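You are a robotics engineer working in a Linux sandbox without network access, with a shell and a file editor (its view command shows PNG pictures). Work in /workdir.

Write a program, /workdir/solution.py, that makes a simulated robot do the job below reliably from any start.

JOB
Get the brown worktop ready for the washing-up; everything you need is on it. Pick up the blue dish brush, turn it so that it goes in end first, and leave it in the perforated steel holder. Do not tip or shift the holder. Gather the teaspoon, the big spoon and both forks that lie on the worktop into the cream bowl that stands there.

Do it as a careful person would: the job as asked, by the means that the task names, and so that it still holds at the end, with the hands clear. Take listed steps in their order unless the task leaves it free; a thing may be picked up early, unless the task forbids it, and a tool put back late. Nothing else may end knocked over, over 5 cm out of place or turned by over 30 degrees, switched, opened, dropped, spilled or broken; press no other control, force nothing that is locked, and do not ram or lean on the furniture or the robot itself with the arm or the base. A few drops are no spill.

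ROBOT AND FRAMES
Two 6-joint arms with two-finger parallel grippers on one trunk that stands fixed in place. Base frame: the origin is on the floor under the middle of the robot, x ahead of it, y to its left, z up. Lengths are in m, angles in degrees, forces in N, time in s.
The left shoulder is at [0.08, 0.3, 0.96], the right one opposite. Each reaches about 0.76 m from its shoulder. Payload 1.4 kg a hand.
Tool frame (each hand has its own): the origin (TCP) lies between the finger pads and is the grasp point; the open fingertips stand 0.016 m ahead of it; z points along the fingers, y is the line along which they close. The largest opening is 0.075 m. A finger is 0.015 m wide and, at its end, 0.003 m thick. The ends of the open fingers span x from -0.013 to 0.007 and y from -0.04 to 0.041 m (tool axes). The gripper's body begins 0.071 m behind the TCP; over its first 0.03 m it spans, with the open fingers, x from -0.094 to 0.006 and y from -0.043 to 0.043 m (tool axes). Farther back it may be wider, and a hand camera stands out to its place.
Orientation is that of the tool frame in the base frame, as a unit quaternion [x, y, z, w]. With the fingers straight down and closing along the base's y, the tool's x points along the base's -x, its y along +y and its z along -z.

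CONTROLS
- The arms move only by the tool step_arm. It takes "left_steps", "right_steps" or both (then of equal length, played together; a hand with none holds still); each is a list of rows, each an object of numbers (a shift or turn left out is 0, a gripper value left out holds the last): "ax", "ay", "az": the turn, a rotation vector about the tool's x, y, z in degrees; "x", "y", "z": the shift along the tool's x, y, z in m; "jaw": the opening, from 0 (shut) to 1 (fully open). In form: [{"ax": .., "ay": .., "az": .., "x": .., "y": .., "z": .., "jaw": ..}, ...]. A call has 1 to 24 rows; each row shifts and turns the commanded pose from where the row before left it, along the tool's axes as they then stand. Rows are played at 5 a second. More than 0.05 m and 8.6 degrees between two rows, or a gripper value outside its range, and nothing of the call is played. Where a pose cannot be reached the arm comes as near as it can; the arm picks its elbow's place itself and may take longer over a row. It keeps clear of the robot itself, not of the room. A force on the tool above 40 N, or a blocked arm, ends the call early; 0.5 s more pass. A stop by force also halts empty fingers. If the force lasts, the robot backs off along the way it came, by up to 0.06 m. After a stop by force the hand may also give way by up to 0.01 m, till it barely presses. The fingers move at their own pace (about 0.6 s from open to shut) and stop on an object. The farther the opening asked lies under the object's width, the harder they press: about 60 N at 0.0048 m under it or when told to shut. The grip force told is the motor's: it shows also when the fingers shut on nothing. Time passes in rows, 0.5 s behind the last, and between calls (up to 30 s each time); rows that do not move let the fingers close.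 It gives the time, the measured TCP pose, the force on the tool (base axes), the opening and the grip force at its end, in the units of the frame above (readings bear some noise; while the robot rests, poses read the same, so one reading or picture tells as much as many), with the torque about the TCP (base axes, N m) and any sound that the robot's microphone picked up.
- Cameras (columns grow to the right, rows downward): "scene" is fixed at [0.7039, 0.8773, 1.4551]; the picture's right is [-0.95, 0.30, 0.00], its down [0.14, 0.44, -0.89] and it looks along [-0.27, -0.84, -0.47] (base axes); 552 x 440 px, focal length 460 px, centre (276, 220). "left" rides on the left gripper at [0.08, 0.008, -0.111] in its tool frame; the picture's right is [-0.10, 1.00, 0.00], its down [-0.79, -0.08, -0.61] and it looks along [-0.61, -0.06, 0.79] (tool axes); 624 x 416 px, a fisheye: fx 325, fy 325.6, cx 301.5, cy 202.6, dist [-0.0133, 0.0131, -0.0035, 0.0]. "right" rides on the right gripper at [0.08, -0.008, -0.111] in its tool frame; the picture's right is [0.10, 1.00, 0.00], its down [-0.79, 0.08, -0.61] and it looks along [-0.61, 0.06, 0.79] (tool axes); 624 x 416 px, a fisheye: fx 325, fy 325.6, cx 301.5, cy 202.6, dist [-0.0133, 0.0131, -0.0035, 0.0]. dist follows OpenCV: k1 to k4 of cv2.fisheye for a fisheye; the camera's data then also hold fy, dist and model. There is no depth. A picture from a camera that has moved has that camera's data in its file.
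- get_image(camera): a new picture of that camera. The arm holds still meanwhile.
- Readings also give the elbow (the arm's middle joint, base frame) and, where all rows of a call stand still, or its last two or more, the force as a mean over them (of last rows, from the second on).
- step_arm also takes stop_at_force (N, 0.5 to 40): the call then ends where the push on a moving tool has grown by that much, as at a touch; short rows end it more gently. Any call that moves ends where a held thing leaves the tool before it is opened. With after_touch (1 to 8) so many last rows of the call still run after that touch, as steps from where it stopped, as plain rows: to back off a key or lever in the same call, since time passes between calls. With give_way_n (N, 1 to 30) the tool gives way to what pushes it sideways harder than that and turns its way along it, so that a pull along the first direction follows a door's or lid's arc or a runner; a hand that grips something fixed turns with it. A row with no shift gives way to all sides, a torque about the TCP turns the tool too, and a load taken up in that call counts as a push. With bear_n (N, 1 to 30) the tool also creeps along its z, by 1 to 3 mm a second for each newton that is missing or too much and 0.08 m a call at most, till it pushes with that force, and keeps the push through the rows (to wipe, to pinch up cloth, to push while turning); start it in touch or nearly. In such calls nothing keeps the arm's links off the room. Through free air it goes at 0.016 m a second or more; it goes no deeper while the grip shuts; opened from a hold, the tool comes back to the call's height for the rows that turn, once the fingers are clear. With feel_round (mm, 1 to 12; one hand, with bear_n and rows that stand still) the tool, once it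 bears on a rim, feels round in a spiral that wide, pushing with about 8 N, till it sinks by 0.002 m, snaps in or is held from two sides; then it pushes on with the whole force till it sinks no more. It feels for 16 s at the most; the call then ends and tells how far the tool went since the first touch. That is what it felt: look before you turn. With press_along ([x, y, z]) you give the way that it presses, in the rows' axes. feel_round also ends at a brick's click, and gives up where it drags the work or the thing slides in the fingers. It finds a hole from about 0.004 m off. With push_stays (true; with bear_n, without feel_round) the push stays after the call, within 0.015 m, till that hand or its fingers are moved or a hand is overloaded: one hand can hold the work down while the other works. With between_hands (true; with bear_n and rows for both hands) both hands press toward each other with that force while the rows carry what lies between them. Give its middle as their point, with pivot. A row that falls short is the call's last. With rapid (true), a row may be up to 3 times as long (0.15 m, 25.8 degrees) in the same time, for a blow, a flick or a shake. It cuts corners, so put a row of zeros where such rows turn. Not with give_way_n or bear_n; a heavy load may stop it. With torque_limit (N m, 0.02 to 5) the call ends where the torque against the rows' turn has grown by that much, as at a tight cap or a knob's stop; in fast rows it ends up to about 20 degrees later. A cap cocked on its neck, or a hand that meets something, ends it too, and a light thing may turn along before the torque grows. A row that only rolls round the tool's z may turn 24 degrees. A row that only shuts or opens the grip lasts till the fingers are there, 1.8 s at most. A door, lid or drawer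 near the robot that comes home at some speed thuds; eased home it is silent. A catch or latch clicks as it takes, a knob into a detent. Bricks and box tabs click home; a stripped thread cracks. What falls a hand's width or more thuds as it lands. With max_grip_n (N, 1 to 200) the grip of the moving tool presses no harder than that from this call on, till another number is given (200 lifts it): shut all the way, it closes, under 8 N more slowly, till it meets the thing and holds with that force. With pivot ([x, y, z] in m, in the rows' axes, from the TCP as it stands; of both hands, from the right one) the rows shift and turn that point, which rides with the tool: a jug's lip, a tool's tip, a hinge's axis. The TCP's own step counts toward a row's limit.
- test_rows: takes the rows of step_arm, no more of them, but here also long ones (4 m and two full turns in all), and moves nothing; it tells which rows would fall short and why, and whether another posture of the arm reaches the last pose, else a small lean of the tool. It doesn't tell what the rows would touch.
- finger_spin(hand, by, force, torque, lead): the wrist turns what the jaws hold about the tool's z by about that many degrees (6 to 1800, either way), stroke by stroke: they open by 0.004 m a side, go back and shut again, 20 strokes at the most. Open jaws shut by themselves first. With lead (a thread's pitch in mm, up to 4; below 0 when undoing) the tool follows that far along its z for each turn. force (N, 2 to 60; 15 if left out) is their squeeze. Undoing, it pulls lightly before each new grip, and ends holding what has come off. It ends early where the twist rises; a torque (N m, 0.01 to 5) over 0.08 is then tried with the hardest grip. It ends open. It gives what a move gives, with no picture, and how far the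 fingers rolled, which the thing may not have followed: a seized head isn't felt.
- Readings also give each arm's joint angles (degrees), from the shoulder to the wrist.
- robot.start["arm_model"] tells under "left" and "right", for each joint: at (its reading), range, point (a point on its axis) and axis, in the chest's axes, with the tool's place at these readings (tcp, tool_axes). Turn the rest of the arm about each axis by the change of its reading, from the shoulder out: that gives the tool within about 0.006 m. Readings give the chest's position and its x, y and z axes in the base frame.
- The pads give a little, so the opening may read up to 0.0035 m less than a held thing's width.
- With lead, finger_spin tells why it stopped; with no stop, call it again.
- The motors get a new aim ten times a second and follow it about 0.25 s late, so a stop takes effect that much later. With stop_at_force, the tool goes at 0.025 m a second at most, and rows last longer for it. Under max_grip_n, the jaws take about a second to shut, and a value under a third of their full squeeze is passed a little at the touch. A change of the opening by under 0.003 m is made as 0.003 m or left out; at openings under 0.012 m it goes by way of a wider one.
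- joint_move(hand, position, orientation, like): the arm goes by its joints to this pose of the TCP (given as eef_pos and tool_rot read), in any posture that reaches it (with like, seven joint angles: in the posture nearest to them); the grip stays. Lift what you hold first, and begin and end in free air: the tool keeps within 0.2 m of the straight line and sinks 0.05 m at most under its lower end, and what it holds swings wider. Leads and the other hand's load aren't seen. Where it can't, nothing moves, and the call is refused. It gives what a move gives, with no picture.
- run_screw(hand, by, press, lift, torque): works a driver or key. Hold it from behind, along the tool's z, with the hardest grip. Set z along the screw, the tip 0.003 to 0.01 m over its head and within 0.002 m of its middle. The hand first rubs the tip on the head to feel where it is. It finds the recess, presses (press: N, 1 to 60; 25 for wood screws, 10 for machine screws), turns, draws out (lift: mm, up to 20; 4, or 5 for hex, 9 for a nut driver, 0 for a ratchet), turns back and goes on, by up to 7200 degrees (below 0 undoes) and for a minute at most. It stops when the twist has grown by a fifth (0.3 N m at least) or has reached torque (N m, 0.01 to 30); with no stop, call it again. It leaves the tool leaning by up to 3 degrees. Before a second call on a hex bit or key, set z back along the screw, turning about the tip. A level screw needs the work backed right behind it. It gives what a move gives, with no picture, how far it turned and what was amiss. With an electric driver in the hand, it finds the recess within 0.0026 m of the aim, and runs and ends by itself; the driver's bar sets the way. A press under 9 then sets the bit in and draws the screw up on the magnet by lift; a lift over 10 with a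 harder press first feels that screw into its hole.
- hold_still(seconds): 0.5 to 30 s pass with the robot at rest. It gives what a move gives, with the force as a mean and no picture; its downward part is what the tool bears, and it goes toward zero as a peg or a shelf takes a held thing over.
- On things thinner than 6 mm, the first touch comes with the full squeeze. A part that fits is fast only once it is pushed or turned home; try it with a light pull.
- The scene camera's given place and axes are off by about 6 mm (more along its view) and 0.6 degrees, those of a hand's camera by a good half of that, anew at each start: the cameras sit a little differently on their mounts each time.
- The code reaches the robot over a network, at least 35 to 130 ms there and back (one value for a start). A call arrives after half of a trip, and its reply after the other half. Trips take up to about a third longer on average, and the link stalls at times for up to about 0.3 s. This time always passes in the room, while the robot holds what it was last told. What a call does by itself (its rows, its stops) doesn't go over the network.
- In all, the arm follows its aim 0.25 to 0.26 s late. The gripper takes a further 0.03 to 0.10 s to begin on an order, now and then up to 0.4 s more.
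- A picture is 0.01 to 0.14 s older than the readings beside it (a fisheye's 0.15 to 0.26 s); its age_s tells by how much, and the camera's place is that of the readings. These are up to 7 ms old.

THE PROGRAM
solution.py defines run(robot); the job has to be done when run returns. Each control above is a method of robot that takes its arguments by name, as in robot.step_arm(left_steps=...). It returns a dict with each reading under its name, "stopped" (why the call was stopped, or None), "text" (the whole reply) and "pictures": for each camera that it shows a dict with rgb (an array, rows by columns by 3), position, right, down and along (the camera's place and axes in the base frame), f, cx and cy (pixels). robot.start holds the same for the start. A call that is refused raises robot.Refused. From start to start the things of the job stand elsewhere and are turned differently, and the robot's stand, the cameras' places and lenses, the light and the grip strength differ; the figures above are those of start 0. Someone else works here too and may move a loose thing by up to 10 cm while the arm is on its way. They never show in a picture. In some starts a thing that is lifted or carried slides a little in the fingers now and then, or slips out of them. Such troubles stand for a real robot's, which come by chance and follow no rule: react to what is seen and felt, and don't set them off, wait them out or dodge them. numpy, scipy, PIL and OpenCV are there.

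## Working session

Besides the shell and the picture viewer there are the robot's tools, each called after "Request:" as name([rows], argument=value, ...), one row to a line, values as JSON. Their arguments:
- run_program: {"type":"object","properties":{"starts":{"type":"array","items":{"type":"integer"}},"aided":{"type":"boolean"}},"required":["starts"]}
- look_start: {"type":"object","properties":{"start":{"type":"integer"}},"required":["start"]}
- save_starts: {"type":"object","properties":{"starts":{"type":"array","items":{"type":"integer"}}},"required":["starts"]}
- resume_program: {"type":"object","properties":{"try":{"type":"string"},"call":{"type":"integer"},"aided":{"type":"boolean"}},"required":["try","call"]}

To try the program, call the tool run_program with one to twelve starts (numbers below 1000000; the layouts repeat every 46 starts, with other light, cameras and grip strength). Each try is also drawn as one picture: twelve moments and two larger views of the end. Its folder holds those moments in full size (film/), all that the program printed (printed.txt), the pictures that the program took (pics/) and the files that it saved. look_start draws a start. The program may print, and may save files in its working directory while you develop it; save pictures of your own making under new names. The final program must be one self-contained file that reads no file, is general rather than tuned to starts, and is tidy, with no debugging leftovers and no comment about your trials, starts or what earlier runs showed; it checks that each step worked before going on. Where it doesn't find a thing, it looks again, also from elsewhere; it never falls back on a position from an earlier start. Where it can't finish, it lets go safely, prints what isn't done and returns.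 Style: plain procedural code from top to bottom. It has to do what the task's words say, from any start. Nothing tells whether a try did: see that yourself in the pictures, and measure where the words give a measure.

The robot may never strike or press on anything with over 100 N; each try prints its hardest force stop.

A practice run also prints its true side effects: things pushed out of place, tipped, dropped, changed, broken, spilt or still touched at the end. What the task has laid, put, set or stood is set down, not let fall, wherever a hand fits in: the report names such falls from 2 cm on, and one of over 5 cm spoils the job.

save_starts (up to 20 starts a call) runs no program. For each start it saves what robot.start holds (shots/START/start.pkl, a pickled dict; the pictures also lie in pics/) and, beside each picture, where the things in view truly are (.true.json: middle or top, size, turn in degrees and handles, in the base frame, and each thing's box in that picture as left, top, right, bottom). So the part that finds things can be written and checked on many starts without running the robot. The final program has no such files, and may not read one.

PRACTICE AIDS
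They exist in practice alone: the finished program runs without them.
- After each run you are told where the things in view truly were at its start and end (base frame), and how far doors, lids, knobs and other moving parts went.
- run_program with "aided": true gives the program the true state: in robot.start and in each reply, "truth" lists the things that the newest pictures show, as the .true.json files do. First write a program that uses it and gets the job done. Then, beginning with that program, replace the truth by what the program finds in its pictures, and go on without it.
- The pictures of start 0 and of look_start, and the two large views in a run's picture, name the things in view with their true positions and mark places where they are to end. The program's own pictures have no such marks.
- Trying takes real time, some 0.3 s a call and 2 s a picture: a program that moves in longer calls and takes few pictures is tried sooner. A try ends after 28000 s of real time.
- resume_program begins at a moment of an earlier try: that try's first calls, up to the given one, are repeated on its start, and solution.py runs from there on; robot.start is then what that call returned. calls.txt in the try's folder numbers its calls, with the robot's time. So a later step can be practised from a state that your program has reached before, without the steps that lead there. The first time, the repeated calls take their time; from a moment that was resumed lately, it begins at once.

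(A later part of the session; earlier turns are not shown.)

View /workdir/view/h0.png

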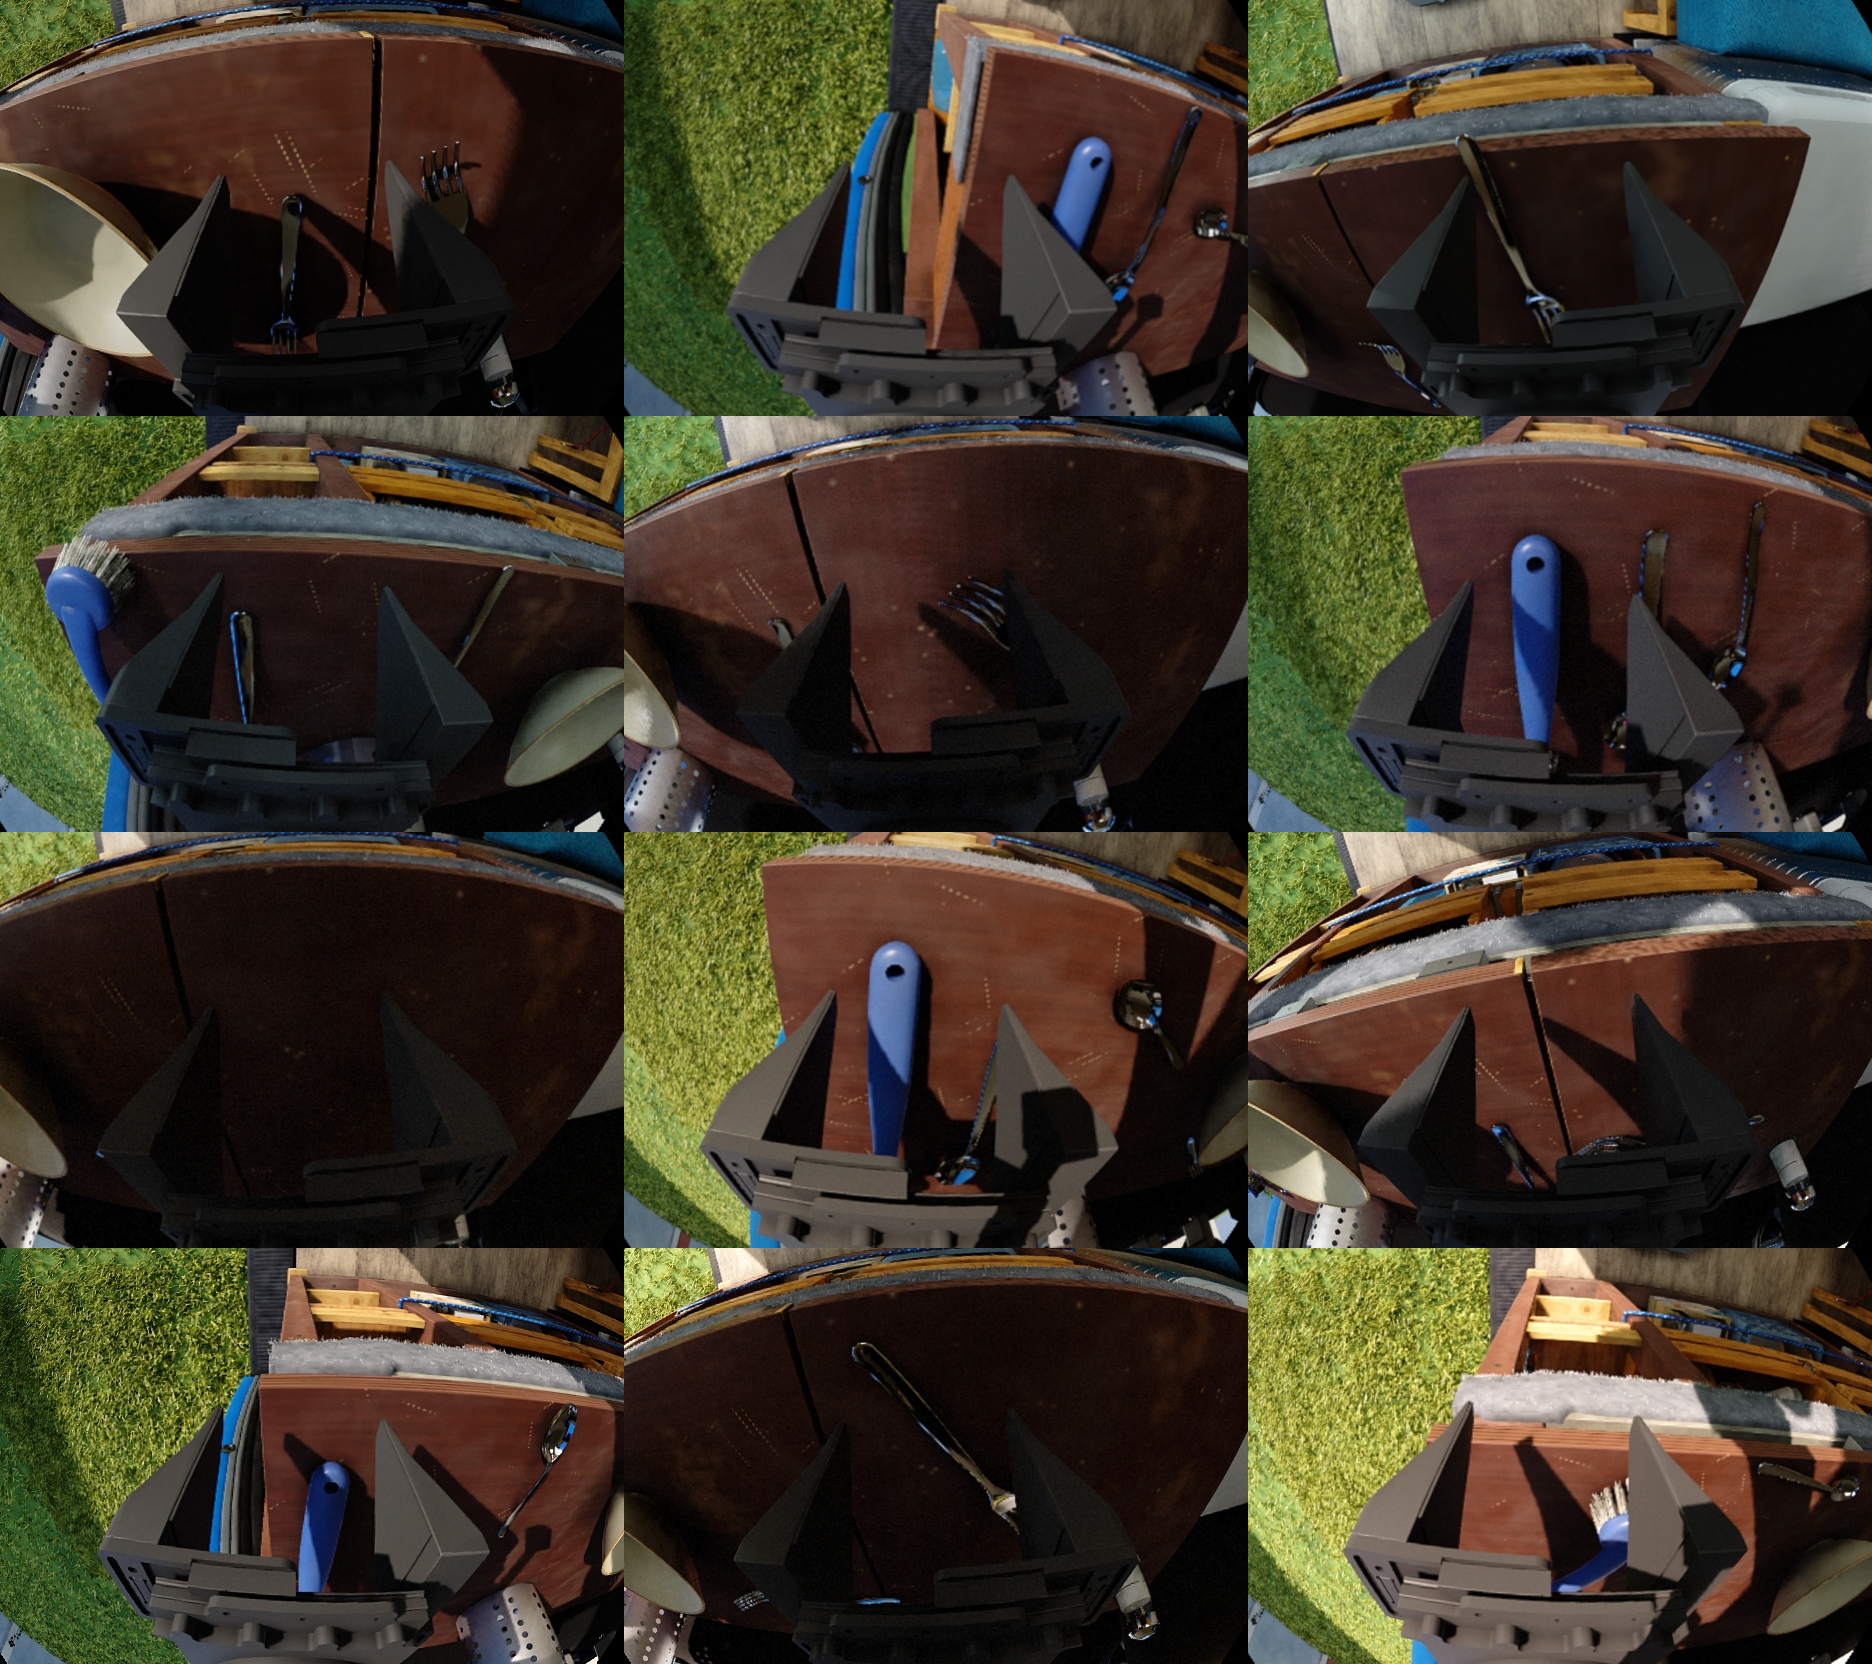

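```bash
cd /workdir; which gcc g++ cc clang; python3 -c "
import pkgutil; print([m.name for m in pkgutil.iter_modules() if 'site-packages' in str(m.module_finder.path)])"; lscpu | grep -E "Model name|Flags" | cut -c1-900
python3 - <<'E'
import pickle, numpy as np, os
from scipy.spatial.transform import Rotation as Rot
np.set_printoptions(precision=4,suppress=True)
for s in [0,1,2,5]:
    d=pickle.load(open(f'shots/{s}/start.pkl','rb'))
    for h in ['left','right']:
        m=d['arm_model'][h]
        P=np.array(m['point']);A=np.array(m['axis']);q=np.array(m['at']);T=np.array(m['tcp']);R=np.array(m['tool_axes']).T
        tgt=np.array([0,0,0,90,90,90,0.])
        for i in range(7):
            if i==2: continue
            r=Rot.from_rotvec(A[i]*np.radians(tgt[i]-q[i])).as_matrix()
            c=P[i].copy()
            P[i+1:]=(P[i+1:]-c)@r.T+c;A[i+1:]=A[i+1:]@r.T;T=r@(T-c)+c;R=r@R
        print(s,h,P[[0,1,3,4,5,6]].tolist() if 0 else P[[0,1,3,4,5,6]].ravel(),A[[0,1,5,6]].ravel(),T,R.ravel())
        Rt=Rot.from_quat(d[h+'_tool_rot']).as_matrix();p=d['pictures'][h]
        print('   cam',Rt.T@(p['position']-d[h+'_eef_pos']),Rt.T@p['right'],Rt.T@p['down'],Rt.T@p['along'])
E
```

```text
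['OpenGL', 'PIL', 'absl', 'etils', 'fsspec', 'glfw', 'importlib_resources', 'mujoco', 'numpy', 'scipy', 'typing_extensions', 'zipp']
0 left [ 0.06    0.3    -0.0409  0.08    0.3     0.      0.08    0.3     0.264
  0.325   0.3     0.324   0.3646  0.3     0.25    0.325   0.3     0.2147] [ 0.      0.     -1.     -0.0001  1.      0.      1.      0.0001  0.0001
 -0.0002 -0.0001  1.    ] [0.281  0.3    0.0837] [-1.     -0.      0.0002  0.0001  1.      0.0001 -0.0001 -0.     -1.    ]
   cam [ 0.08    0.0084 -0.1108] [-0.0962  0.9954  0.0017] [-0.7889 -0.0753 -0.6099] [-0.607  -0.06    0.7924]
0 right [ 0.06   -0.3    -0.0409  0.08   -0.3     0.      0.08   -0.2999  0.264
  0.3249 -0.3     0.324   0.3644 -0.3     0.25    0.325  -0.3     0.2147] [ 0.      0.      1.     -0.      1.      0.     -1.     -0.     -0.
  0.0001 -0.0001 -1.    ] [ 0.281  -0.3     0.0837] [-1.      0.0001  0.0001  0.0001  1.     -0.0001 -0.     -0.0001 -1.    ]
   cam [ 0.0798 -0.008  -0.112 ] [0.0981 0.9952 0.0002] [-0.7878  0.0777 -0.611 ] [-0.608   0.0597  0.7916]
1 left [ 0.06    0.3    -0.0409  0.08    0.3     0.      0.08    0.3     0.264
  0.325   0.3     0.324   0.3645  0.3     0.2501  0.325   0.3     0.2147] [ 0.      0.     -1.     -0.0001  1.      0.      1.      0.0001  0.
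 -0.     -0.0001  1.    ] [0.281  0.3001 0.0837] [-1.     -0.0002  0.     -0.0002  1.      0.0001 -0.      0.0001 -1.    ]
   cam [ 0.08    0.0086 -0.111 ] [-0.0965  0.9953  0.0036] [-0.7876 -0.0741 -0.6118] [-0.6087 -0.0618  0.791 ]
1 right [ 0.06   -0.3    -0.0409  0.08   -0.3    -0.      0.08   -0.3     0.264
  0.325  -0.3     0.3239  0.3645 -0.3     0.25    0.325  -0.3     0.2146] [ 0.      0.      1.      0.      1.      0.     -1.      0.      0.
 -0.     -0.0001 -1.    ] [ 0.281  -0.3     0.0837] [-1.      0.0001 -0.      0.0001  1.     -0.0001  0.     -0.0001 -1.    ]
   cam [ 0.0797 -0.008  -0.1117] [0.0988 0.9951 0.0004] [-0.7867  0.0783 -0.6123] [-0.6094  0.0601  0.7906]
2 left [ 0.06    0.3    -0.0409  0.08    0.3     0.      0.08    0.2999  0.264
  0.325   0.3     0.324   0.3644  0.3     0.25    0.325   0.3     0.2147] [ 0.      0.     -1.     -0.0001  1.      0.      1.      0.0001  0.
 -0.0001  0.      1.    ] [0.281  0.3    0.0836] [-1.     -0.      0.0001  0.      1.     -0.     -0.0001 -0.     -1.    ]
   cam [ 0.0796  0.0083 -0.1107] [-0.0985  0.9951  0.0022] [-0.7877 -0.0766 -0.6112] [-0.6081 -0.062   0.7914]
2 right [ 0.06   -0.3    -0.0409  0.08   -0.3    -0.      0.08   -0.3     0.264
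  0.3249 -0.3     0.324   0.3645 -0.3     0.25    0.325  -0.3     0.2147] [ 0.      0.      1.      0.      1.      0.     -1.      0.     -0.0002
  0.0001 -0.0001 -1.    ] [ 0.281  -0.3     0.0837] [-1.     -0.      0.0001  0.      1.     -0.0001 -0.0001 -0.0001 -1.    ]
   cam [ 0.0798 -0.0078 -0.1113] [0.0965 0.9954 0.0009] [-0.7872  0.0769 -0.6118] [-0.6091  0.0583  0.791 ]
5 left [ 0.06    0.3    -0.0409  0.08    0.3    -0.      0.08    0.3     0.264
  0.325   0.3     0.3241  0.3644  0.3     0.2501  0.325   0.3001  0.2148] [ 0.      0.     -1.     -0.      1.      0.      1.      0.     -0.
  0.0001  0.0001  1.    ] [0.2809 0.2999 0.0838] [-1.     -0.     -0.0001 -0.      1.     -0.0001  0.0001 -0.0001 -1.    ]
   cam [ 0.0804  0.0086 -0.1105] [-0.0998  0.9949  0.0005] [-0.7866 -0.0786 -0.6126] [-0.6094 -0.0616  0.7904]
5 right [ 0.06   -0.3    -0.0409  0.08   -0.2999  0.      0.08   -0.3     0.264
  0.325  -0.2999  0.324   0.3645 -0.3     0.25    0.325  -0.3     0.2147] [ 0.      0.      1.     -0.      1.      0.     -1.     -0.0001 -0.0002
  0.0002  0.     -1.    ] [ 0.2811 -0.3     0.0837] [-1.     -0.0001  0.0002 -0.0001  1.      0.     -0.0002  0.     -1.    ]
   cam [ 0.0799 -0.0077 -0.1118] [ 0.0951  0.9955 -0.0005] [-0.7873  0.075  -0.6121] [-0.6094  0.0586  0.7908]which: no gcc in (/usr/local/sbin:/usr/local/bin:/usr/sbin:/usr/bin:/sbin:/bin)
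which: no g++ in (/usr/local/sbin:/usr/local/bin:/usr/sbin:/usr/bin:/sbin:/bin)
which: no cc in (/usr/local/sbin:/usr/local/bin:/usr/sbin:/usr/bin:/sbin:/bin)
which: no clang in (/usr/local/sbin:/usr/local/bin:/usr/sbin:/usr/bin:/sbin:/bin)
bash: lscpu: command not found
```

Request:
run_program(starts=[0], aided=true)

```text
start 0: the program ran to its end; ended at 28 s after 32 calls; force stops 0; side effects: none; picture: runs/005_start0/film.png
truly, at the start (base frame, m): dish brush middle [0.614, -0.429, 0.868], turned -1.0 degrees; cutlery holder top [0.72, -0.276, 0.852], turned 124.0 degrees; teaspoon middle [0.449, -0.27, 0.855], turned -167.0 degrees; bowl top [0.51, -0.068, 0.863], turned 160.0 degrees; spoon middle [0.52, -0.335, 0.857], turned 0.0 degrees; fork middle [0.516, 0.082, 0.859], turned 179.0 degrees; fork middle [0.52, 0.334, 0.859], turned -52.0 degrees; salt shaker middle [0.69, 0.336, 0.892], turned -90.0 degrees; cutlery drawer middle [0.59, 0.274, 0.564], slid to 0.0 (shut 0.0, open 0.3); bowl middle [0.51, -0.068, 0.879], turned 160.0 degrees
truly, at the end (base frame, m): dish brush middle [0.614, -0.429, 0.868], turned -1.0 degrees; cutlery holder top [0.72, -0.276, 0.852], turned 124.0 degrees; teaspoon middle [0.449, -0.27, 0.855], turned -167.0 degrees; bowl top [0.51, -0.068, 0.863], turned 160.0 degrees; spoon middle [0.52, -0.335, 0.857], turned 0.0 degrees; fork middle [0.516, 0.082, 0.859], turned 179.0 degrees; fork middle [0.52, 0.334, 0.859], turned -52.0 degrees; salt shaker middle [0.69, 0.336, 0.892], turned -90.0 degrees
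truly, parts that move: cutlery drawer slides from 0 (shut) to 300 (open) mm: 0 at the start, 0 to 0 on the way, 0 at the end
 0.022], 'yaw': -52.0, 'tilt': 0, 'foot_top_z': [0.848, 0.87], 'handles': [[0.503, 0.356, 0.855]]}, {'name': 'salt shaker', 'centre': [0.69, 0.336, 0.892], 'size': [0.042, 0.042, 0.088], 'yaw': -90.0, 'tilt': 0, 'foot_top_z': [0.848, 0.936]}], 'pictures': {}}
taken
dict_keys(['stopped', 'text', 'taken', 'truth', 'pictures'])
[{'name': 'dish brush', 'centre': [0.614, -0.429, 0.868], 'size': [0.25, 0.05, 0.039], 'yaw': -1.0, 'tilt': 0, 'foot_top_z': [0.848, 0.887], 'handles': [[0.549, -0.428, 0.861]]}, {'name': 'cutlery holder', 'top': [0.72, -0.276, 0.852], 'size': [0.084, 0.084], 'yaw': 124.0}, {'name': 'teaspoon', 'centre': [0.449, -0.27, 0.855], 'size': [0.14, 0.029, 0.014], 'yaw': -167.0, 'tilt': 0, 'foot_top_z': [0.848, 0.862], 'handles': [[0.468, -0.266, 0.855]]}, {'name': 'bowl', 'top': [0.51, -0.068, 0.863], 'size': [0.076, 0.076], 'yaw': 160.0}, {'name': 'spoon', 'centre': [0.52, -0.335, 0.857], 'size': [0.189, 0.039, 0.018], 'yaw': 0.0, 'tilt': 0, 'foot_top_z': [0.848, 0.866], 'handles': [[0.494, -0.335, 0.856]]}, {'name': 'fork', 'centre': [0.516, 0.082, 0.859], 'size': [0.195, 0.025, 0.022], 'yaw': 179.0, 'tilt': 0, 'foot_top_z': [0.848, 0.87], 'handles': [[0.543, 0.081, 0.855]]}, {'name': 'fork', 'centre': [0.52, 0.334, 0.859], 'size': [0.195, 0.025, 0.022], 'yaw': -52.0, 'tilt': 0, 'foot_top_z': [0.848, 0.87], 'handles': [[0.503, 0.356, 0.855]]}, {'name': 'salt shaker', 'centre': [0.69, 0.336, 0.892], 'size': [0.042, 0.042, 0.088], 'yaw': -90.0, 'tilt': 0, 'foot_top_z': [0.848, 0.936]}]
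shut 25.0 [0.2682, 0.3097, 0.9955] [ 0.34 -1.15 -0.57] [0.6, -0.1, -0.5] 0.0 None []
43.7
0.4 26.2 [0.2683, 0.3095, 0.9955] [ 0.23 -1.15 -0.69] [-0.3, 0.6, 0.2] 0.0301 None []
t: 27.9
left_eef_pos: [0.2683, 0.3095, 0.9955]
left_tool_rot: [0.006, 1.0, 0.002, 0.01]
left_contact_force: [-0.1, 0.0, 0.1]
left_mean force: [-0.11, -0.27, -0.14]
left_wrist_torque: [0.01, -0.01, 0.0]
left_finger_gap: 0.0301
left_grasp_force: 0.1
left_joint angles: [-1.9, -5.2, 0.0, 105.9, 78.3, 90.2, -2.6]
left_elbow: [0.0561, 0.3001, 1.2231]
right_eef_pos: [0.2664, -0.5893, 0.8838]
right_tool_rot: [0.001, 1.0, -0.003, -0.003]
right_contact_force: [-0.4, 0.4, 0.0]
right_mean force: [-0.05, 0.1, -0.06]
right_wrist_torque: [0.02, 0.01, 0.0]
right_finger_gap: 0.075
right_grasp_force: 0.1
right_joint angles: [-49.0, 27.2, 0.0, 92.8, 60.0, 90.4, -48.9]
right_elbow: [0.1518, -0.4061, 1.1949]
chest position: [0.0, 0.0001, 0.9598]
chest axes: [[1.0, 0.0, 0.0], [0.0, 1.0, 0.0], [0.0, 0.0, 1.0]]
```

```bash
cd /workdir; ls -R runs/005_start0 | head -40; cut -c1-330 runs/005_start0/printed.txt | head -62; head -5 runs/005_start0/calls.txt
```

```text
runs/005_start0:
calls.txt
film
film.png
pics
printed.txt
solution.py

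runs/005_start0/film:
00_0s.png
01_5s.png
02_5s.png
03_11s.png
04_11s.png
05_17s.png
06_17s.png
07_22s.png
08_22s.png
09_28s.png
10_28s.png
11_28s.png

runs/005_start0/pics:
000_left.json
000_left.png
000_right.json
000_right.png
000_scene.json
000_scene.png
031_left.json
031_left.png
033_left.json
033_left.png
035_left.json
035_left.png
/workdir/runs/005_start0 True ['Refused', 'start']
start 0.0 [0.3985, 0.2994, 0.8864] [ 0.34 -0.46 -0.69] [0.4, -0.3, 0.2] 0.075 None ['scene', 'right', 'left']
up12 1.4 [0.3974, 0.2998, 1.0065] [ 0.34 -0.34 -0.57] [-5.3, 0.3, -3.1] 0.075 None []
t: 1.4
left_eef_pos: [0.3974, 0.2998, 1.0065]
left_tool_rot: [0.005, 1.0, 0.003, 0.003]
left_contact_force: [-5.3, 0.3, -3.1]
left_wrist_torque: [0.03, -0.07, 0.02]
left_finger_gap: 0.075
left_grasp_force: 0.0
left_joint angles: [0.2, 25.2, 0.0, 67.5, 87.0, 90.3, -0.4]
left_elbow: [0.1929, 0.2999, 1.1992]
right_eef_pos: [0.2664, -0.5893, 0.8838]
right_tool_rot: [0.001, 1.0, -0.003, -0.003]
right_contact_force: [-0.4, 0.3, 0.1]
right_wrist_torque: [0.0, -0.02, 0.01]
right_finger_gap: 0.075
right_grasp_force: 0.0
right_joint angles: [-49.0, 27.2, 0.0, 92.8, 60.0, 90.4, -48.9]
right_elbow: [0.1518, -0.4061, 1.1949]
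left joints allow a turn about the tool's z of: [120.0, -120.0]
chest position: [0.0, 0.0001, 0.9598]
chest axes: [[1.0, 0.0, 0.0], [0.0, 1.0, 0.0], [0.0, 0.0, 1.0]]
dict_keys(['stopped', 'text', 't', 'left_eef_pos', 'left_tool_rot', 'left_contact_force', 'left_wrist_torque', 'left_finger_gap', 'left_grasp_force', 'left_joint angles', 'left_elbow', 'right_eef_pos', 'right_tool_rot', 'right_contact_force', 'right_wrist_torque', 'right_finger_gap', 'right_grasp_force', 'right_joint angles', 'r
zero 2.4 [0.3977, 0.2999, 1.007] [ 0.34 -0.46 -0.57] [-3.8, -0.2, -2.2] 0.075 None []
zero 3.4 [0.3977, 0.2999, 1.007] [ 0.34 -0.46 -0.57] [-4.0, 0.0, -3.9] 0.075 None []
zero 4.4 [0.3977, 0.2999, 1.007] [ 0.34 -0.46 -0.57] [-3.9, -0.1, -2.7] 0.075 None []
up2mm 5.2 [0.3992, 0.2996, 1.0087] [ 0.34 -0.8  -0.57] [-3.8, -0.3, -1.9] 0.075 None []
up2mm 6.0 [0.3992, 0.2992, 1.0088] [ 0.34 -0.8  -0.69] [-3.8, -0.6, -2.2] 0.075 None []
up2mm 6.9 [0.3992, 0.2992, 1.0088] [ 0.34 -0.8  -0.69] [-3.0, -0.1, -2.6] 0.075 None []
up2mm 7.7 [0.3992, 0.2992, 1.0088] [ 0.34 -0.8  -0.69] [-2.4, 0.1, -2.2] 0.075 None []
down2mm 8.5 [0.3995, 0.2994, 1.0086] [ 0.34 -0.92 -0.57] [-3.5, 0.2, -2.4] 0.075 None []
down2mm 9.3 [0.3997, 0.299, 1.0088] [ 0.34 -0.92 -0.69] [1.7, -0.3, 1.5] 0.075 None []
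down2mm 10.1 [0.398, 0.2992, 1.0047] [ 0.34 -0.34 -0.69] [6.6, -0.4, 3.2] 0.075 None []
down2mm 10.9 [0.3979, 0.2993, 1.0015] [ 0.34 -0.23 -0.69] [4.0, -0.4, 1.2] 0.075 None []
down2mm 11.7 [0.3982, 0.2993, 0.9989] [ 0.34 -0.11 -0.69] [4.2, 0.5, 1.8] 0.075 None []
down2mm 12.6 [0.3984, 0.2993, 0.9969] [ 0.34 -0.11 -0.69] [4.5, -1.1, 1.0] 0.075 None []
y2mm 13.4 [0.3982, 0.3002, 0.997] [ 0.34 -0.11 -0.57] [2.9, -0.7, 0.8] 0.075 None []
y2mm 14.2 [0.398, 0.3018, 0.997] [ 0.34 -0.11 -0.57] [4.3, -1.4, 1.3] 0.075 None []
y2mm 15.0 [0.3983, 0.3036, 0.9958] [ 0.34 -0.11 -0.57] [4.1, -0.1, 1.8] 0.075 None []
y2mm 15.8 [0.3981, 0.3054, 0.9959] [ 0.34  0.   -0.57] [3.2, -0.7, 0.9] 0.075 None []
y2mm 16.6 [0.3974, 0.3077, 0.9952] [ 0.34  0.11 -0.57] [4.7, -0.8, 1.8] 0.075 None []
ay-20 18.0 [0.397, 0.3091, 0.998] [  0.46 -20.04  -0.46] [4.3, -0.4, 2.7] 0.075 None []
ay+20 19.6 [0.3962, 0.3096, 0.9997] [ 0.   -1.26 -0.46] [-8.1, -0.5, -4.4] 0.075 None []
fwd8 20.4 [0.4277, 0.3093, 1.0002] [ 0.11 -2.41 -0.69] [-7.6, 0.2, -3.9] 0.075 None []
fwd8 21.3 [0.4308, 0.3098, 0.9996] [ 0.23 -2.64 -0.69] [-2.6, 0.1, -1.8] 0.075 None []
back8 22.3 [0.3492, 0.3067, 0.9981] [ 0.11 -1.03 -0.69] [5.4, -0.2, 3.0] 0.075 None []
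back8 23.6 [0.2684, 0.3082, 0.9969] [ 0.11 -1.15 -0.57] [2.6, -0.4, 2.5] 0.075 None []
{'stopped': None, 'text': 'left hand would fall short: row 1 (row 1: joint 4 at its end (1 is at the shoulder); short by 0.135 m and 0.0 degrees; no clear posture reaches the last pose from here; it does with the tool turned by [21.0, -21.0, 0.0] degrees about the base axes)', 'left hand would fall short': 'row 1 (row 1: joint 4
taken
dict_keys(['stopped', 'text', 'taken', 'truth', 'pictures'])
[{'name': 'dish brush', 'centre': [0.614, -0.429, 0.868], 'size': [0.25, 0.05, 0.039], 'yaw': -1.0, 'tilt': 0, 'foot_top_z': [0.848, 0.887], 'handles': [[0.549, -0.428, 0.861]]}, {'name': 'cutlery holder', 'top': [0.72, -0.276, 0.852], 'size': [0.084, 0.084], 'yaw': 124.0}, {'name': 'teaspoon', 'centre': [0.449, -0.27, 0.855], '
shut 25.0 [0.2682, 0.3097, 0.9955] [ 0.34 -1.15 -0.57] [0.6, -0.1, -0.5] 0.0 None []
43.7
0.4 26.2 [0.2683, 0.3095, 0.9955] [ 0.23 -1.15 -0.69] [-0.3, 0.6, 0.2] 0.0301 None []
t: 27.9
left_eef_pos: [0.2683, 0.3095, 0.9955]
left_tool_rot: [0.006, 1.0, 0.002, 0.01]
left_contact_force: [-0.1, 0.0, 0.1]
left_mean force: [-0.11, -0.27, -0.14]
left_wrist_torque: [0.01, -0.01, 0.0]
left_finger_gap: 0.0301
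1 1.4 s step_arm
2 2.4 s step_arm
3 3.4 s step_arm
4 4.4 s step_arm
5 5.2 s step_arm
```

View /workdir/runs/005_start0/film.png

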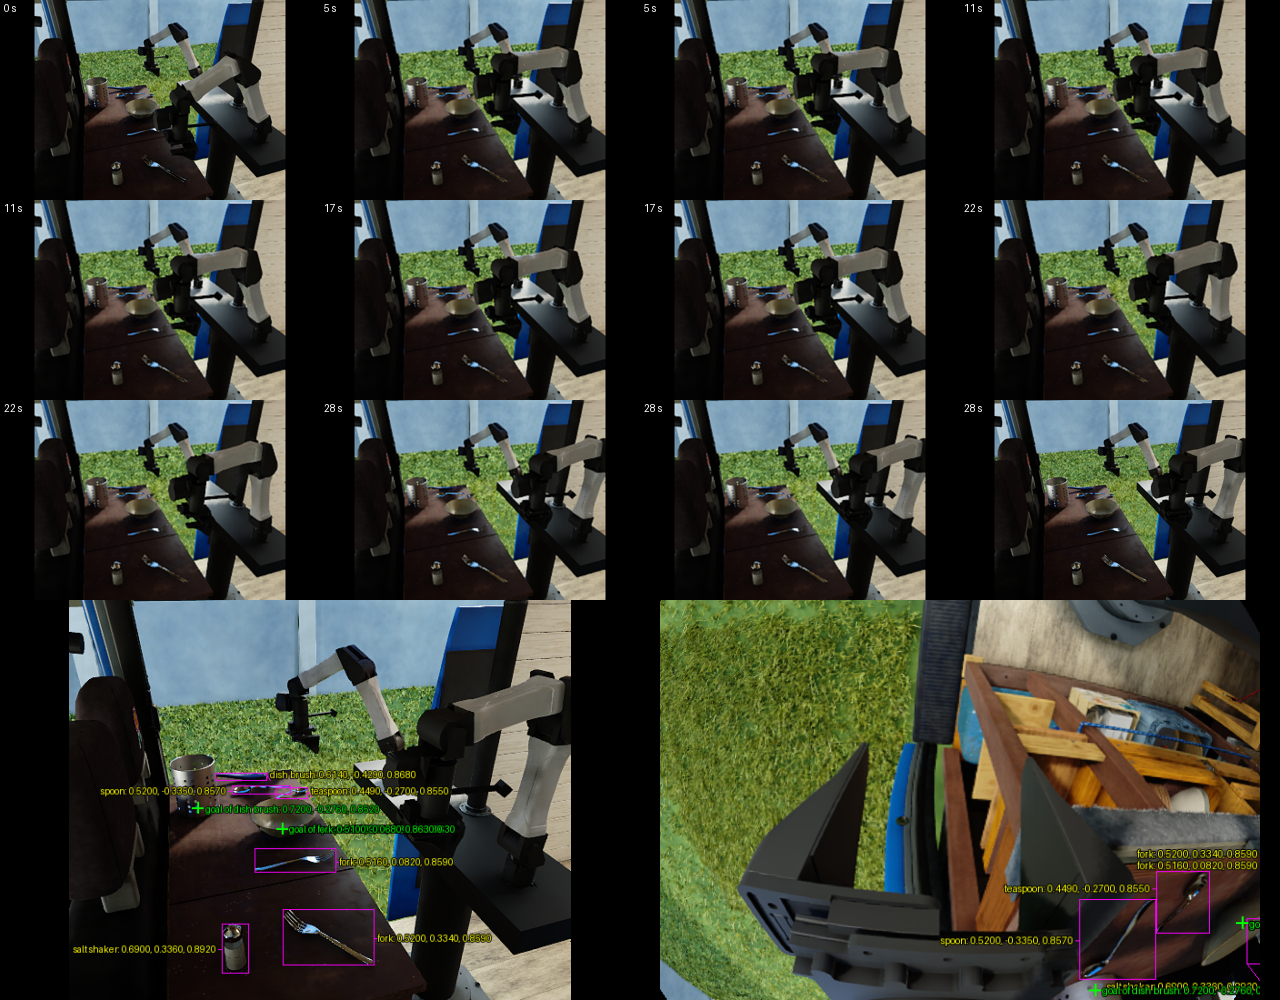

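```bash
cd /workdir; cat > dev/cam.py <<'E'
import numpy as np, cv2
from scipy.spatial.transform import Rotation as Rot
def axes(p): return np.array([p['right'],p['down'],p['along']]).T
def project(p,X,R=None,t=None):
    R=axes(p) if R is None else R; t=np.asarray(p['position']) if t is None else t
    c=(np.asarray(X)-t)@R
    if p.get('model')=='fisheye':
        r=np.hypot(c[...,0],c[...,1])+1e-12; th=np.arctan2(r,c[...,2]); k=p['dist']; t2=th*th
        d=th*(1+t2*(k[0]+t2*(k[1]+t2*(k[2]+t2*k[3]))))/r
        return np.stack([p['cx']+p['f']*c[...,0]*d,p['cy']+p['fy']*c[...,1]*d],-1)
    return np.stack([p['cx']+p['f']*c[...,0]/c[...,2],p['cy']+p['f']*c[...,1]/c[...,2]],-1)
def corners(t):
    s=np.array(t['size'])/2; g=np.array([[a,b,c] for a in(-1,1) for b in(-1,1) for c in(-1,1)])*s
    return Rot.from_euler('z',t['yaw'],degrees=True).apply(g)+t['centre']
E
cat > dev/boxfit.py <<'E'
import sys; sys.path.insert(0,'dev')
from cam import *
import pickle,json,os
from scipy.optimize import least_squares
np.set_printoptions(precision=1,suppress=True,linewidth=150)
for s in range(14):
    d=pickle.load(open(f'shots/{s}/start.pkl','rb'))
    for c in ['scene','left','right']:
        p=d['pictures'][c]; th=[t for t in json.load(open(f'shots/{s}/pics/000_{c}.true.json'))['things'] if 'box' in t and 'size' in t and t['tilt']==0 and t['centre'][2]>0.8]
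        def res(x):
            R=Rot.from_rotvec(x[:3]).as_matrix()@axes(p); t0=p['position']+x[3:]
            o=[]
            for t in th:
                u=project(p,corners(t),R,t0); b=np.r_[u.min(0),u.max(0)]
                if b[2]<0 or b[0]>624 or b[1]>440: continue
                o.append(b-t['box'])
            return o
        r0=np.array(res(np.zeros(6)))
        print(s,c,len(r0),r0[:4].ravel())
E
python3 dev/boxfit.py
```

```text
0 scene 7 [-30.8  -7.3  -0.5  12.8 -12.4  -0.2   1.2   7.5  -2.2  -5.2   0.5   5.6  -2.7  -8.2   6.    5.1]
0 left 3 [-24.5 -21.1   1.2  21.1 -21.4  -5.6  -4.4   7.3 -43.  -42.1   9.5   7.6]
0 right 4 [  3.6   0.1  17.5  12.9   3.4   1.6  26.5   3.6 -28.3   2.2  12.2  45.7 -15.4  -5.7  11.1   6. ]
1 scene 8 [  2.9 -10.6  20.3  -1.4 -15.   -8.9   9.6   7.1   3.7  -8.8  15.4  -2.5   6.9  -8.4  10.5  -3.1]
1 left 7 [-55.2 -63.8   6.5   5.2  -3.5  -3.4  66.8  29.6  -5.1  -5.7  12.   15.3 -17.2 -25.4  25.3  91.2]
1 right 6 [-16.4  -7.   51.9  36.5 -14.1 -17.3   7.7   5.  -31.2   5.2  29.    9.9 -11.3 -70.2  58.7  -4. ]
2 scene 7 [ -0.7  -6.7   5.1   8.6   0.7  -6.2   4.4   4.4   1.9  -3.8   4.2   5.1 -41.5  -1.9   4.2   0. ]
2 left 4 [ -6.8  20.8  68.5  77.3 -35.9 -12.6  89.8  17.8 -33.5  -0.9  69.7  34.   10.5 -61.   39.6  -4.5]
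2 right 5 [-62.2 -12.5  13.6  36.8  -0.6 -10.4  10.2 -10.5  -2.5 -18.2  13.2   1.6   6.3 -68.1  62.6 -16.6]
3 scene 8 [-10.   -8.8   3.9  10.5  -9.4  -9.6   1.7   4.7  -6.7 -13.1   0.4   8.3 -30.7  -9.7   1.    1.6]
3 left 4 [ -0.8 -20.8   9.3  -4.3 -33.7 -20.2  16.7   3.4 -24.1 -10.9 -10.3 -29.6  -3.7 -47.9  41.1 -10.4]
3 right 6 [-33.5 -14.7  18.1  75.7 -70.2   3.2  21.6  58.9 -33.6  -9.   15.4  54.1 -19.9   9.1 -29.8   0.6]
4 scene 7 [ -8.4 -24.6  -4.8   0.3 -10.4  -5.   -1.4   1.8  -8.1  -6.2  -7.1   3.   -7.1  -2.7  -6.5  -0.5]
4 left 4 [-29.4 -17.4  17.9  10.6 -32.1  -4.6  12.8  14.7 -14.  -15.2  43.2   4.5  14.2  -3.9  -2.7 -15.9]
4 right 5 [-33.8   1.2  22.2  15.2   2.1  -3.8   6.4  15.2  -7.4  -4.   11.7  15.3 -32.8  -5.6  22.7  43.2]
5 scene 6 [-4.5 -4.9 -0.2 11.5 -2.  -1.  -0.   7.  -2.5 -0.2 65.4  3.6 -4.7 -3.4 -0.8  8.6]
5 left 3 [  3.6 -11.6  13.6  13.3   2.2 -16.1   6.9   0.4 -20.9 -37.7  44.5   0.1]
5 right 5 [-89.9 -31.5  26.5  52.1  -5.1  -8.   25.1   6.6  -9.9 -18.3  13.1  13.3  21.6 -11.1  14.8 -20. ]
6 scene 7 [-14.8 -27.   -0.6   1.7 -10.2  -7.5  -4.8  -5.1 -11.2 -11.3  -1.4   1.5 -30.8 -18.3  -3.4   3.6]
6 left 3 [-12.9  -4.6   4.9  -2.1  -5.2 -16.   97.6  76.7 -17.1 -26.9  41.8   4.9]
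6 right 5 [-37.3   6.5   4.6  15.  -20.9  10.3 -13.7  25.  -29.4   4.7  -7.3  23.4 -22.9  10.9  -9.9  24.4]
7 scene 7 [ -0.1  -8.7   6.1   5.9  -2.8 -11.6   4.9   5.3  -0.8  -5.7   2.6   2.3 -53.1 -10.3   0.4  -2. ]
7 left 4 [-20.9 -20.   -8.5  -9.8 -26.1  -8.9 145.6  27.9 -24.7 -27.   -9.2  18.3 -31.7 -46.8  26.7 -16.4]
7 right 4 [-85.   12.4 -24.7  40.9 -35.2   9.  -26.6  29.  -41.6  15.1 -13.5  19.8 -58.5   2.9   7.   24.2]
8 scene 8 [-9.  -8.5  1.9 19.5 -1.9 -3.9 11.7  6.8 -2.  -3.6  2.2  7.9  1.3 -8.6  3.   8.2]
8 left 5 [-24.2  -6.7   7.7  29.5  -1.3 -18.7 111.   86.5 -55.5 -36.2  41.7  11.6  -4.5 -11.4  -4.1  -1.7]
8 right 6 [-42.5 -12.7  29.8  31.4 -16.1  16.6  24.2  14.6 -19.3  -0.6  38.3   4.9 -22.9 -71.5  57.6  26. ]
9 scene 7 [-17.4 -15.7   4.9   1.8  -6.9  -5.6   4.2  15.5  -5.1 -11.8   4.3  -0.4   3.5 -14.1   6.9   5.2]
9 left 3 [-29.9 -37.4  67.6  18.7  20.7  15.7  -8.5  -8.3  11.9 -25.3  18.9  -8.2]
9 right 6 [-28.3  -1.8  49.5  30.3 -10.8 -14.   24.9  25.    0.5 -20.5  64.2  10.7  12.3  15.1   3.7  13.9]
10 scene 7 [-5.  -4.1  1.7 12.7 -7.1 -4.4  0.6  9.7 -6.7 -4.3 -3.3  9.5 -3.6  2.6 -1.4  5.6]
10 left 4 [ -9.4 -33.9  -6.9  -2.4 -13.7 -21.6   1.9  71.9 -28.  -14.4 -16.9   7.2 -62.2 -78.1  38.4 -18.7]
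10 right 4 [ 10.9 -32.3  16.7  -7.7   8.2 -22.4  28.   -7.7  20.3 -62.2  76.5  -8.8  -8.7 -36.2  40.4 -11.9]
11 scene 7 [ -0.8 -19.6   7.2   0.6   2.9  -7.    4.9  -0.8   0.7 -13.2   6.2   4.8 -49.5  -6.5   3.9  -0.7]
11 left 4 [-20.8  -2.3  72.9  71.7 -20.7  -6.3  -4.7  -6.  -24.8 -34.5   1.3  11.5 -22.3 -25.5  35.7  10.1]
11 right 5 [-11.3   5.5  32.4   4.8  -5.9   5.6  16.3   9.8  -8.9   4.5  19.2   6.  -36.6   3.8  14.6  53.8]
12 scene 7 [  2.1  -9.3   5.6   4.1   0.5  -2.9   8.6   3.3   3.2  -2.4   7.2   3.5   6.3 -17.3  50.9   3.5]
12 left 4 [-24.   -1.8  -1.5   8.6 -24.2 -10.6   1.9  11.5 -27.6 -60.3  13.7  21.2 -19.9 -20.7  30.9  13.1]
12 right 5 [-48.2 -11.9  32.5  34.4   3.6 -17.3  12.6   1.3   1.6 -18.7  16.7   7.6 -19.5 -13.2  16.7  18.7]
13 scene 7 [  0.9  -8.3  12.5   9.1  -0.2  -1.9   9.4   4.5   3.1  -3.1   5.6   6.5 -63.9  -0.2   3.7   3.9]
13 left 4 [-33.7  34.5  12.1   9.9 -14.6  17.6  14.3  23.   -0.5 -34.    9.5  -7.9 -70.2 -33.3  51.   20.7]
13 right 3 [ 40.  -16.6  43.5   5.4  29.7  -7.5  55.6   3.7  11.1 -26.   49.9   2.9]
```

```bash
cd /workdir; cat > dev/cat.py <<'E'
import sys, cv2, numpy as np
out,cols,scale=sys.argv[1],int(sys.argv[2]),float(sys.argv[3])
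ims=[cv2.imread(f) for f in sys.argv[4:]]
h=max(i.shape[0] for i in ims); w=max(i.shape[1] for i in ims)
ims=[cv2.copyMakeBorder(i,0,h-i.shape[0],0,w-i.shape[1],cv2.BORDER_CONSTANT) for i in ims]
for i,f in zip(ims,sys.argv[4:]): cv2.putText(i,'/'.join(f.split('/')[1:]).replace('pics/','').replace('film/','')[:-4],(4,14),0,0.45,(0,255,255),1)
while len(ims)%cols: ims.append(ims[0]*0)
m=np.vstack([np.hstack(ims[i:i+cols]) for i in range(0,len(ims),cols)])
cv2.imwrite('view/'+out,cv2.resize(m,None,fx=scale,fy=scale,interpolation=cv2.INTER_AREA if scale<1 else cv2.INTER_CUBIC))
E
python3 dev/cat.py a.png 3 1 runs/005_start0/pics/03*_left.png
```

```text
(no output)
```

View /workdir/view/a.png

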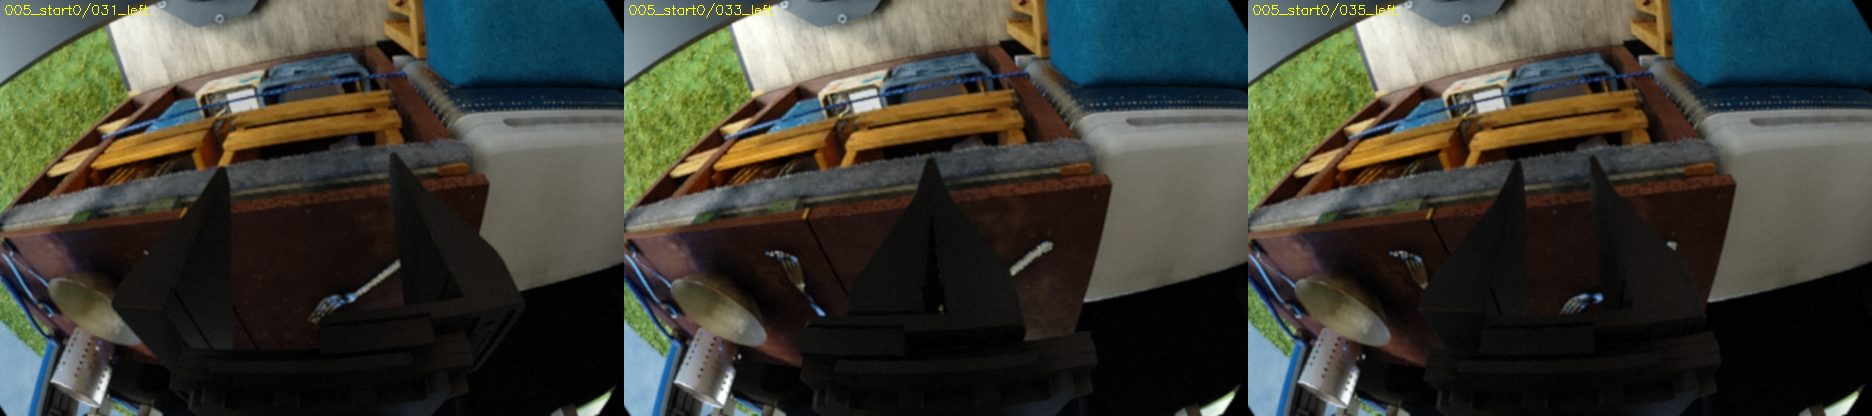

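```bash
cd /workdir; cat > dev/base.py <<'E'
import numpy as np, cv2, pickle
from scipy.spatial.transform import Rotation as Rot
TABLE_Z = 0.848
SIDE = {'left': 0.3, 'right': -0.3}
UPPER, FORE, FORE_RISE = 0.264, np.hypot(0.245, 0.06), np.arctan2(0.06, 0.245)
WRIST_LINK = 0.074
WRIST_TO_TCP = np.array([0.044, 0.0, 0.1663])
LOW = np.radians([-100, -88, 22, -88, -88, -118])
HIGH = np.radians([100, 118, 175, 88, 88, 118])
DOWN = np.diag([-1.0, 1.0, -1.0])
def turn(axis, angle):
    return Rot.from_rotvec(np.multiply.outer(angle, np.eye(3)['xyz'.index(axis)])).as_matrix()
def tool_axes(heading, tilt=0.0, roll=0.0):
    return turn('z', heading) @ turn('y', -tilt) @ DOWN @ turn('z', roll)
def forward(hand, q):
    q = np.asarray(q, float)
    swing = turn('z', q[..., 0])
    fore = q[..., 1] + q[..., 2] - np.pi / 2 - FORE_RISE
    pitch = q[..., 1] + q[..., 2] + q[..., 3] - np.pi
    r = 0.02 + UPPER * np.sin(q[..., 1]) + FORE * np.cos(fore) - WRIST_LINK * np.sin(pitch)
    z = UPPER * np.cos(q[..., 1]) - FORE * np.sin(fore) - WRIST_LINK * np.cos(pitch)
    wrist = swing[..., 0] * r[..., None] + np.multiply.outer(z, [0, 0, 1]) + [0.06, SIDE[hand], 0.96]
    R = swing @ turn('y', pitch) @ turn('x', q[..., 4]) @ DOWN @ turn('z', q[..., 5])
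    return wrist + R @ WRIST_TO_TCP, R
def inverse(hand, p, R):
    w = p - R @ WRIST_TO_TCP - [0.06, SIDE[hand], 0.96]
    q1 = np.arctan2(w[..., 1], w[..., 0])
    M = turn('z', -q1) @ R
    q5 = np.arcsin(np.clip(M[..., 1, 2], -1, 1))
    pitch = np.arctan2(-M[..., 0, 2], -M[..., 2, 2])
    q6 = np.arctan2(M[..., 1, 0], M[..., 1, 1])
    r = np.hypot(w[..., 0], w[..., 1]) - 0.02 + WRIST_LINK * np.sin(pitch)
    z = w[..., 2] + WRIST_LINK * np.cos(pitch)
    d = np.hypot(r, z)
    bend = np.arccos(np.clip((d * d - UPPER ** 2 - FORE ** 2) / (2 * UPPER * FORE), -1, 1))
    q2 = np.arctan2(r, z) - np.arctan2(FORE * np.sin(bend), UPPER + FORE * np.cos(bend))
    q3 = bend + FORE_RISE
    return np.stack([q1, q2, q3, pitch + np.pi - q2 - q3, q5, q6], -1)
def margin(q):
    return np.degrees(np.minimum(q - LOW, HIGH - q).min(-1))
class S: pass
def pose(hand):
    return np.array(S.now[hand + '_eef_pos']), Rot.from_quat(S.now[hand + '_tool_rot']).as_matrix()
def rows_along(ps, Rs):
    rows = []
    for i in range(len(ps) - 1):
        s = Rs[i].T @ (ps[i + 1] - ps[i]); a = Rot.from_matrix(Rs[i].T @ Rs[i + 1]).as_rotvec(degrees=True)
        rows.append(dict(zip(['x', 'y', 'z', 'ax', 'ay', 'az'], map(float, np.r_[s, a]))))
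    return rows
def play(hand, rows, **kw):
    for i in range(0, len(rows), 24):
        r = S.robot.step_arm(**{hand + '_steps': rows[i:i + 24]}, **kw)
        S.now = r
        if r['stopped']: print('stopped', r['stopped']); return r
    return r
def swing_to(hand, p, R, step=0.03):
    a, b = inverse(hand, *pose(hand)), inverse(hand, np.array(p), R)
    ps, Rs = forward(hand, np.linspace(a, b, 41))
    dl = np.linalg.norm(np.diff(ps, axis=0), axis=1).max() * 40
    da = Rot.from_matrix(Rs[:-1].transpose(0, 2, 1) @ Rs[1:]).magnitude().max() * 40
    n = int(max(dl / step, np.degrees(da) / 7.5)) + 1
    return play(hand, rows_along(*forward(hand, np.linspace(a, b, n + 1))))
def line_to(hand, p, R, step=0.02, **kw):
    p0, R0 = pose(hand)
    v = Rot.from_matrix(R0.T @ R).as_rotvec()
    n = int(max(np.linalg.norm(p - p0) / step, np.degrees(np.linalg.norm(v)) / 6)) + 1
    t = np.linspace(0, 1, n + 1)[:, None]
    return play(hand, rows_along(p0 + t * (p - p0), R0 @ Rot.from_rotvec(t * v).as_matrix()), **kw)
def jaw(hand, gap, **kw):
    return play(hand, [{'jaw': float(np.clip(gap / 0.075, 0, 1))}], **kw)
def picture(cam, tag=''):
    r = S.robot.get_image(camera=cam)
    p = r['pictures'][cam]
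    S.log.append(dict(cam=cam, tag=tag, pic=p, truth=r.get('truth'), now={k: v for k, v in S.now.items() if k not in ('pictures', 'truth', 'text', 'arm_model')}))
    return p
def begin(robot):
    S.robot, S.now, S.log = robot, robot.start, []
def finish():
    for e in S.log: e['pic'] = dict(e['pic'], rgb=cv2.imencode('.png', e['pic']['rgb'])[1])
    pickle.dump(S.log, open('log.pkl', 'wb'))
E
python3 - <<'E'
import sys; sys.path.insert(0,'dev')
from base import *
np.set_printoptions(precision=3,suppress=True,linewidth=150)
d=pickle.load(open('shots/0/start.pkl','rb')); S.now=d
for h in SIDE:
    q=inverse(h,*pose(h)); print(np.degrees(q),d[h+'_joint angles'],forward(h,q)[0],pose(h)[0])
q=np.random.uniform(LOW,HIGH,(1000,6))*[1,.3,1,1,1,1]+[0,.5,0,0,0,0]; p,R=forward('left',q); print((np.abs(inverse('left',p,R)-q).max(1)<1e-6).mean())
# highest TCP for each tilt and distance
for tilt in [0,10,20,30,40,50,60,70,90,110]:
    o=[]
    for r in np.arange(.25,.76,.05):
        z=np.arange(.85,1.4,.01); P=np.c_[0.06+r+0*z,0.3+0*z,z]
        m=margin(inverse('left',P,np.broadcast_to(tool_axes(0,np.radians(tilt)),(len(z),3,3))))
        o.append(f"{z[m>3].min():.2f}-{z[m>3].max():.2f}" if (m>3).any() else '    -    ')
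    print(f"{tilt:3d}",*o)
E
```

```text
[-0.318 26.547 93.119 59.875  0.344  0.37 ] [0.3, 26.6, 0.0, 93.1, 59.9, 90.3, -0.4] [0.398 0.299 0.886] [0.399 0.299 0.886]
[-48.974  27.24   92.843  59.97   -0.41  -48.86 ] [-49.0, 27.2, 0.0, 92.8, 60.0, 90.4, -48.9] [ 0.266 -0.589  0.884] [ 0.266 -0.589  0.884]
0.969
  0 0.85-1.02 0.85-1.01 0.85-0.99 0.85-0.95 0.85-0.89     -         -         -         -         -         -    
 10 0.85-1.06 0.85-1.05 0.85-1.04 0.85-1.01 0.85-0.97 0.85-0.89     -         -         -         -         -    
 20 0.85-1.10 0.85-1.10 0.85-1.09 0.85-1.07 0.85-1.04 0.85-0.98 0.85-0.87     -         -         -         -    
 30 0.85-1.14 0.85-1.15 0.85-1.14 0.85-1.13 0.85-1.10 0.85-1.05 0.85-0.98 0.85-0.85     -         -         -    
 40 0.85-1.19 0.85-1.20 0.85-1.19 0.85-1.18 0.85-1.15 0.85-1.11 0.85-1.05 0.85-0.97     -         -         -    
 50 0.85-1.24 0.85-1.25 0.85-1.24 0.85-1.23 0.85-1.20 0.85-1.17 0.85-1.12 0.85-1.06 0.85-0.96     -         -    
 60 0.89-1.29 0.85-1.30 0.85-1.29 0.85-1.27 0.85-1.25 0.85-1.22 0.85-1.18 0.85-1.13 0.85-1.06 0.85-0.94     -    
 70 0.94-1.34 0.91-1.34 0.85-1.33 0.85-1.32 0.85-1.30 0.85-1.27 0.85-1.23 0.85-1.19 0.85-1.13 0.85-1.04     -    
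 90 1.02-1.39 1.01-1.39 0.96-1.39 0.94-1.39 0.92-1.39 0.89-1.37 0.85-1.34 0.85-1.30 0.85-1.25 0.85-1.18 0.85-1.07
110 1.10-1.39 1.10-1.39 1.06-1.39 1.07-1.39 1.07-1.39 1.06-1.39 1.04-1.39 1.00-1.38 0.94-1.33 0.85-1.26 0.85-1.15
```

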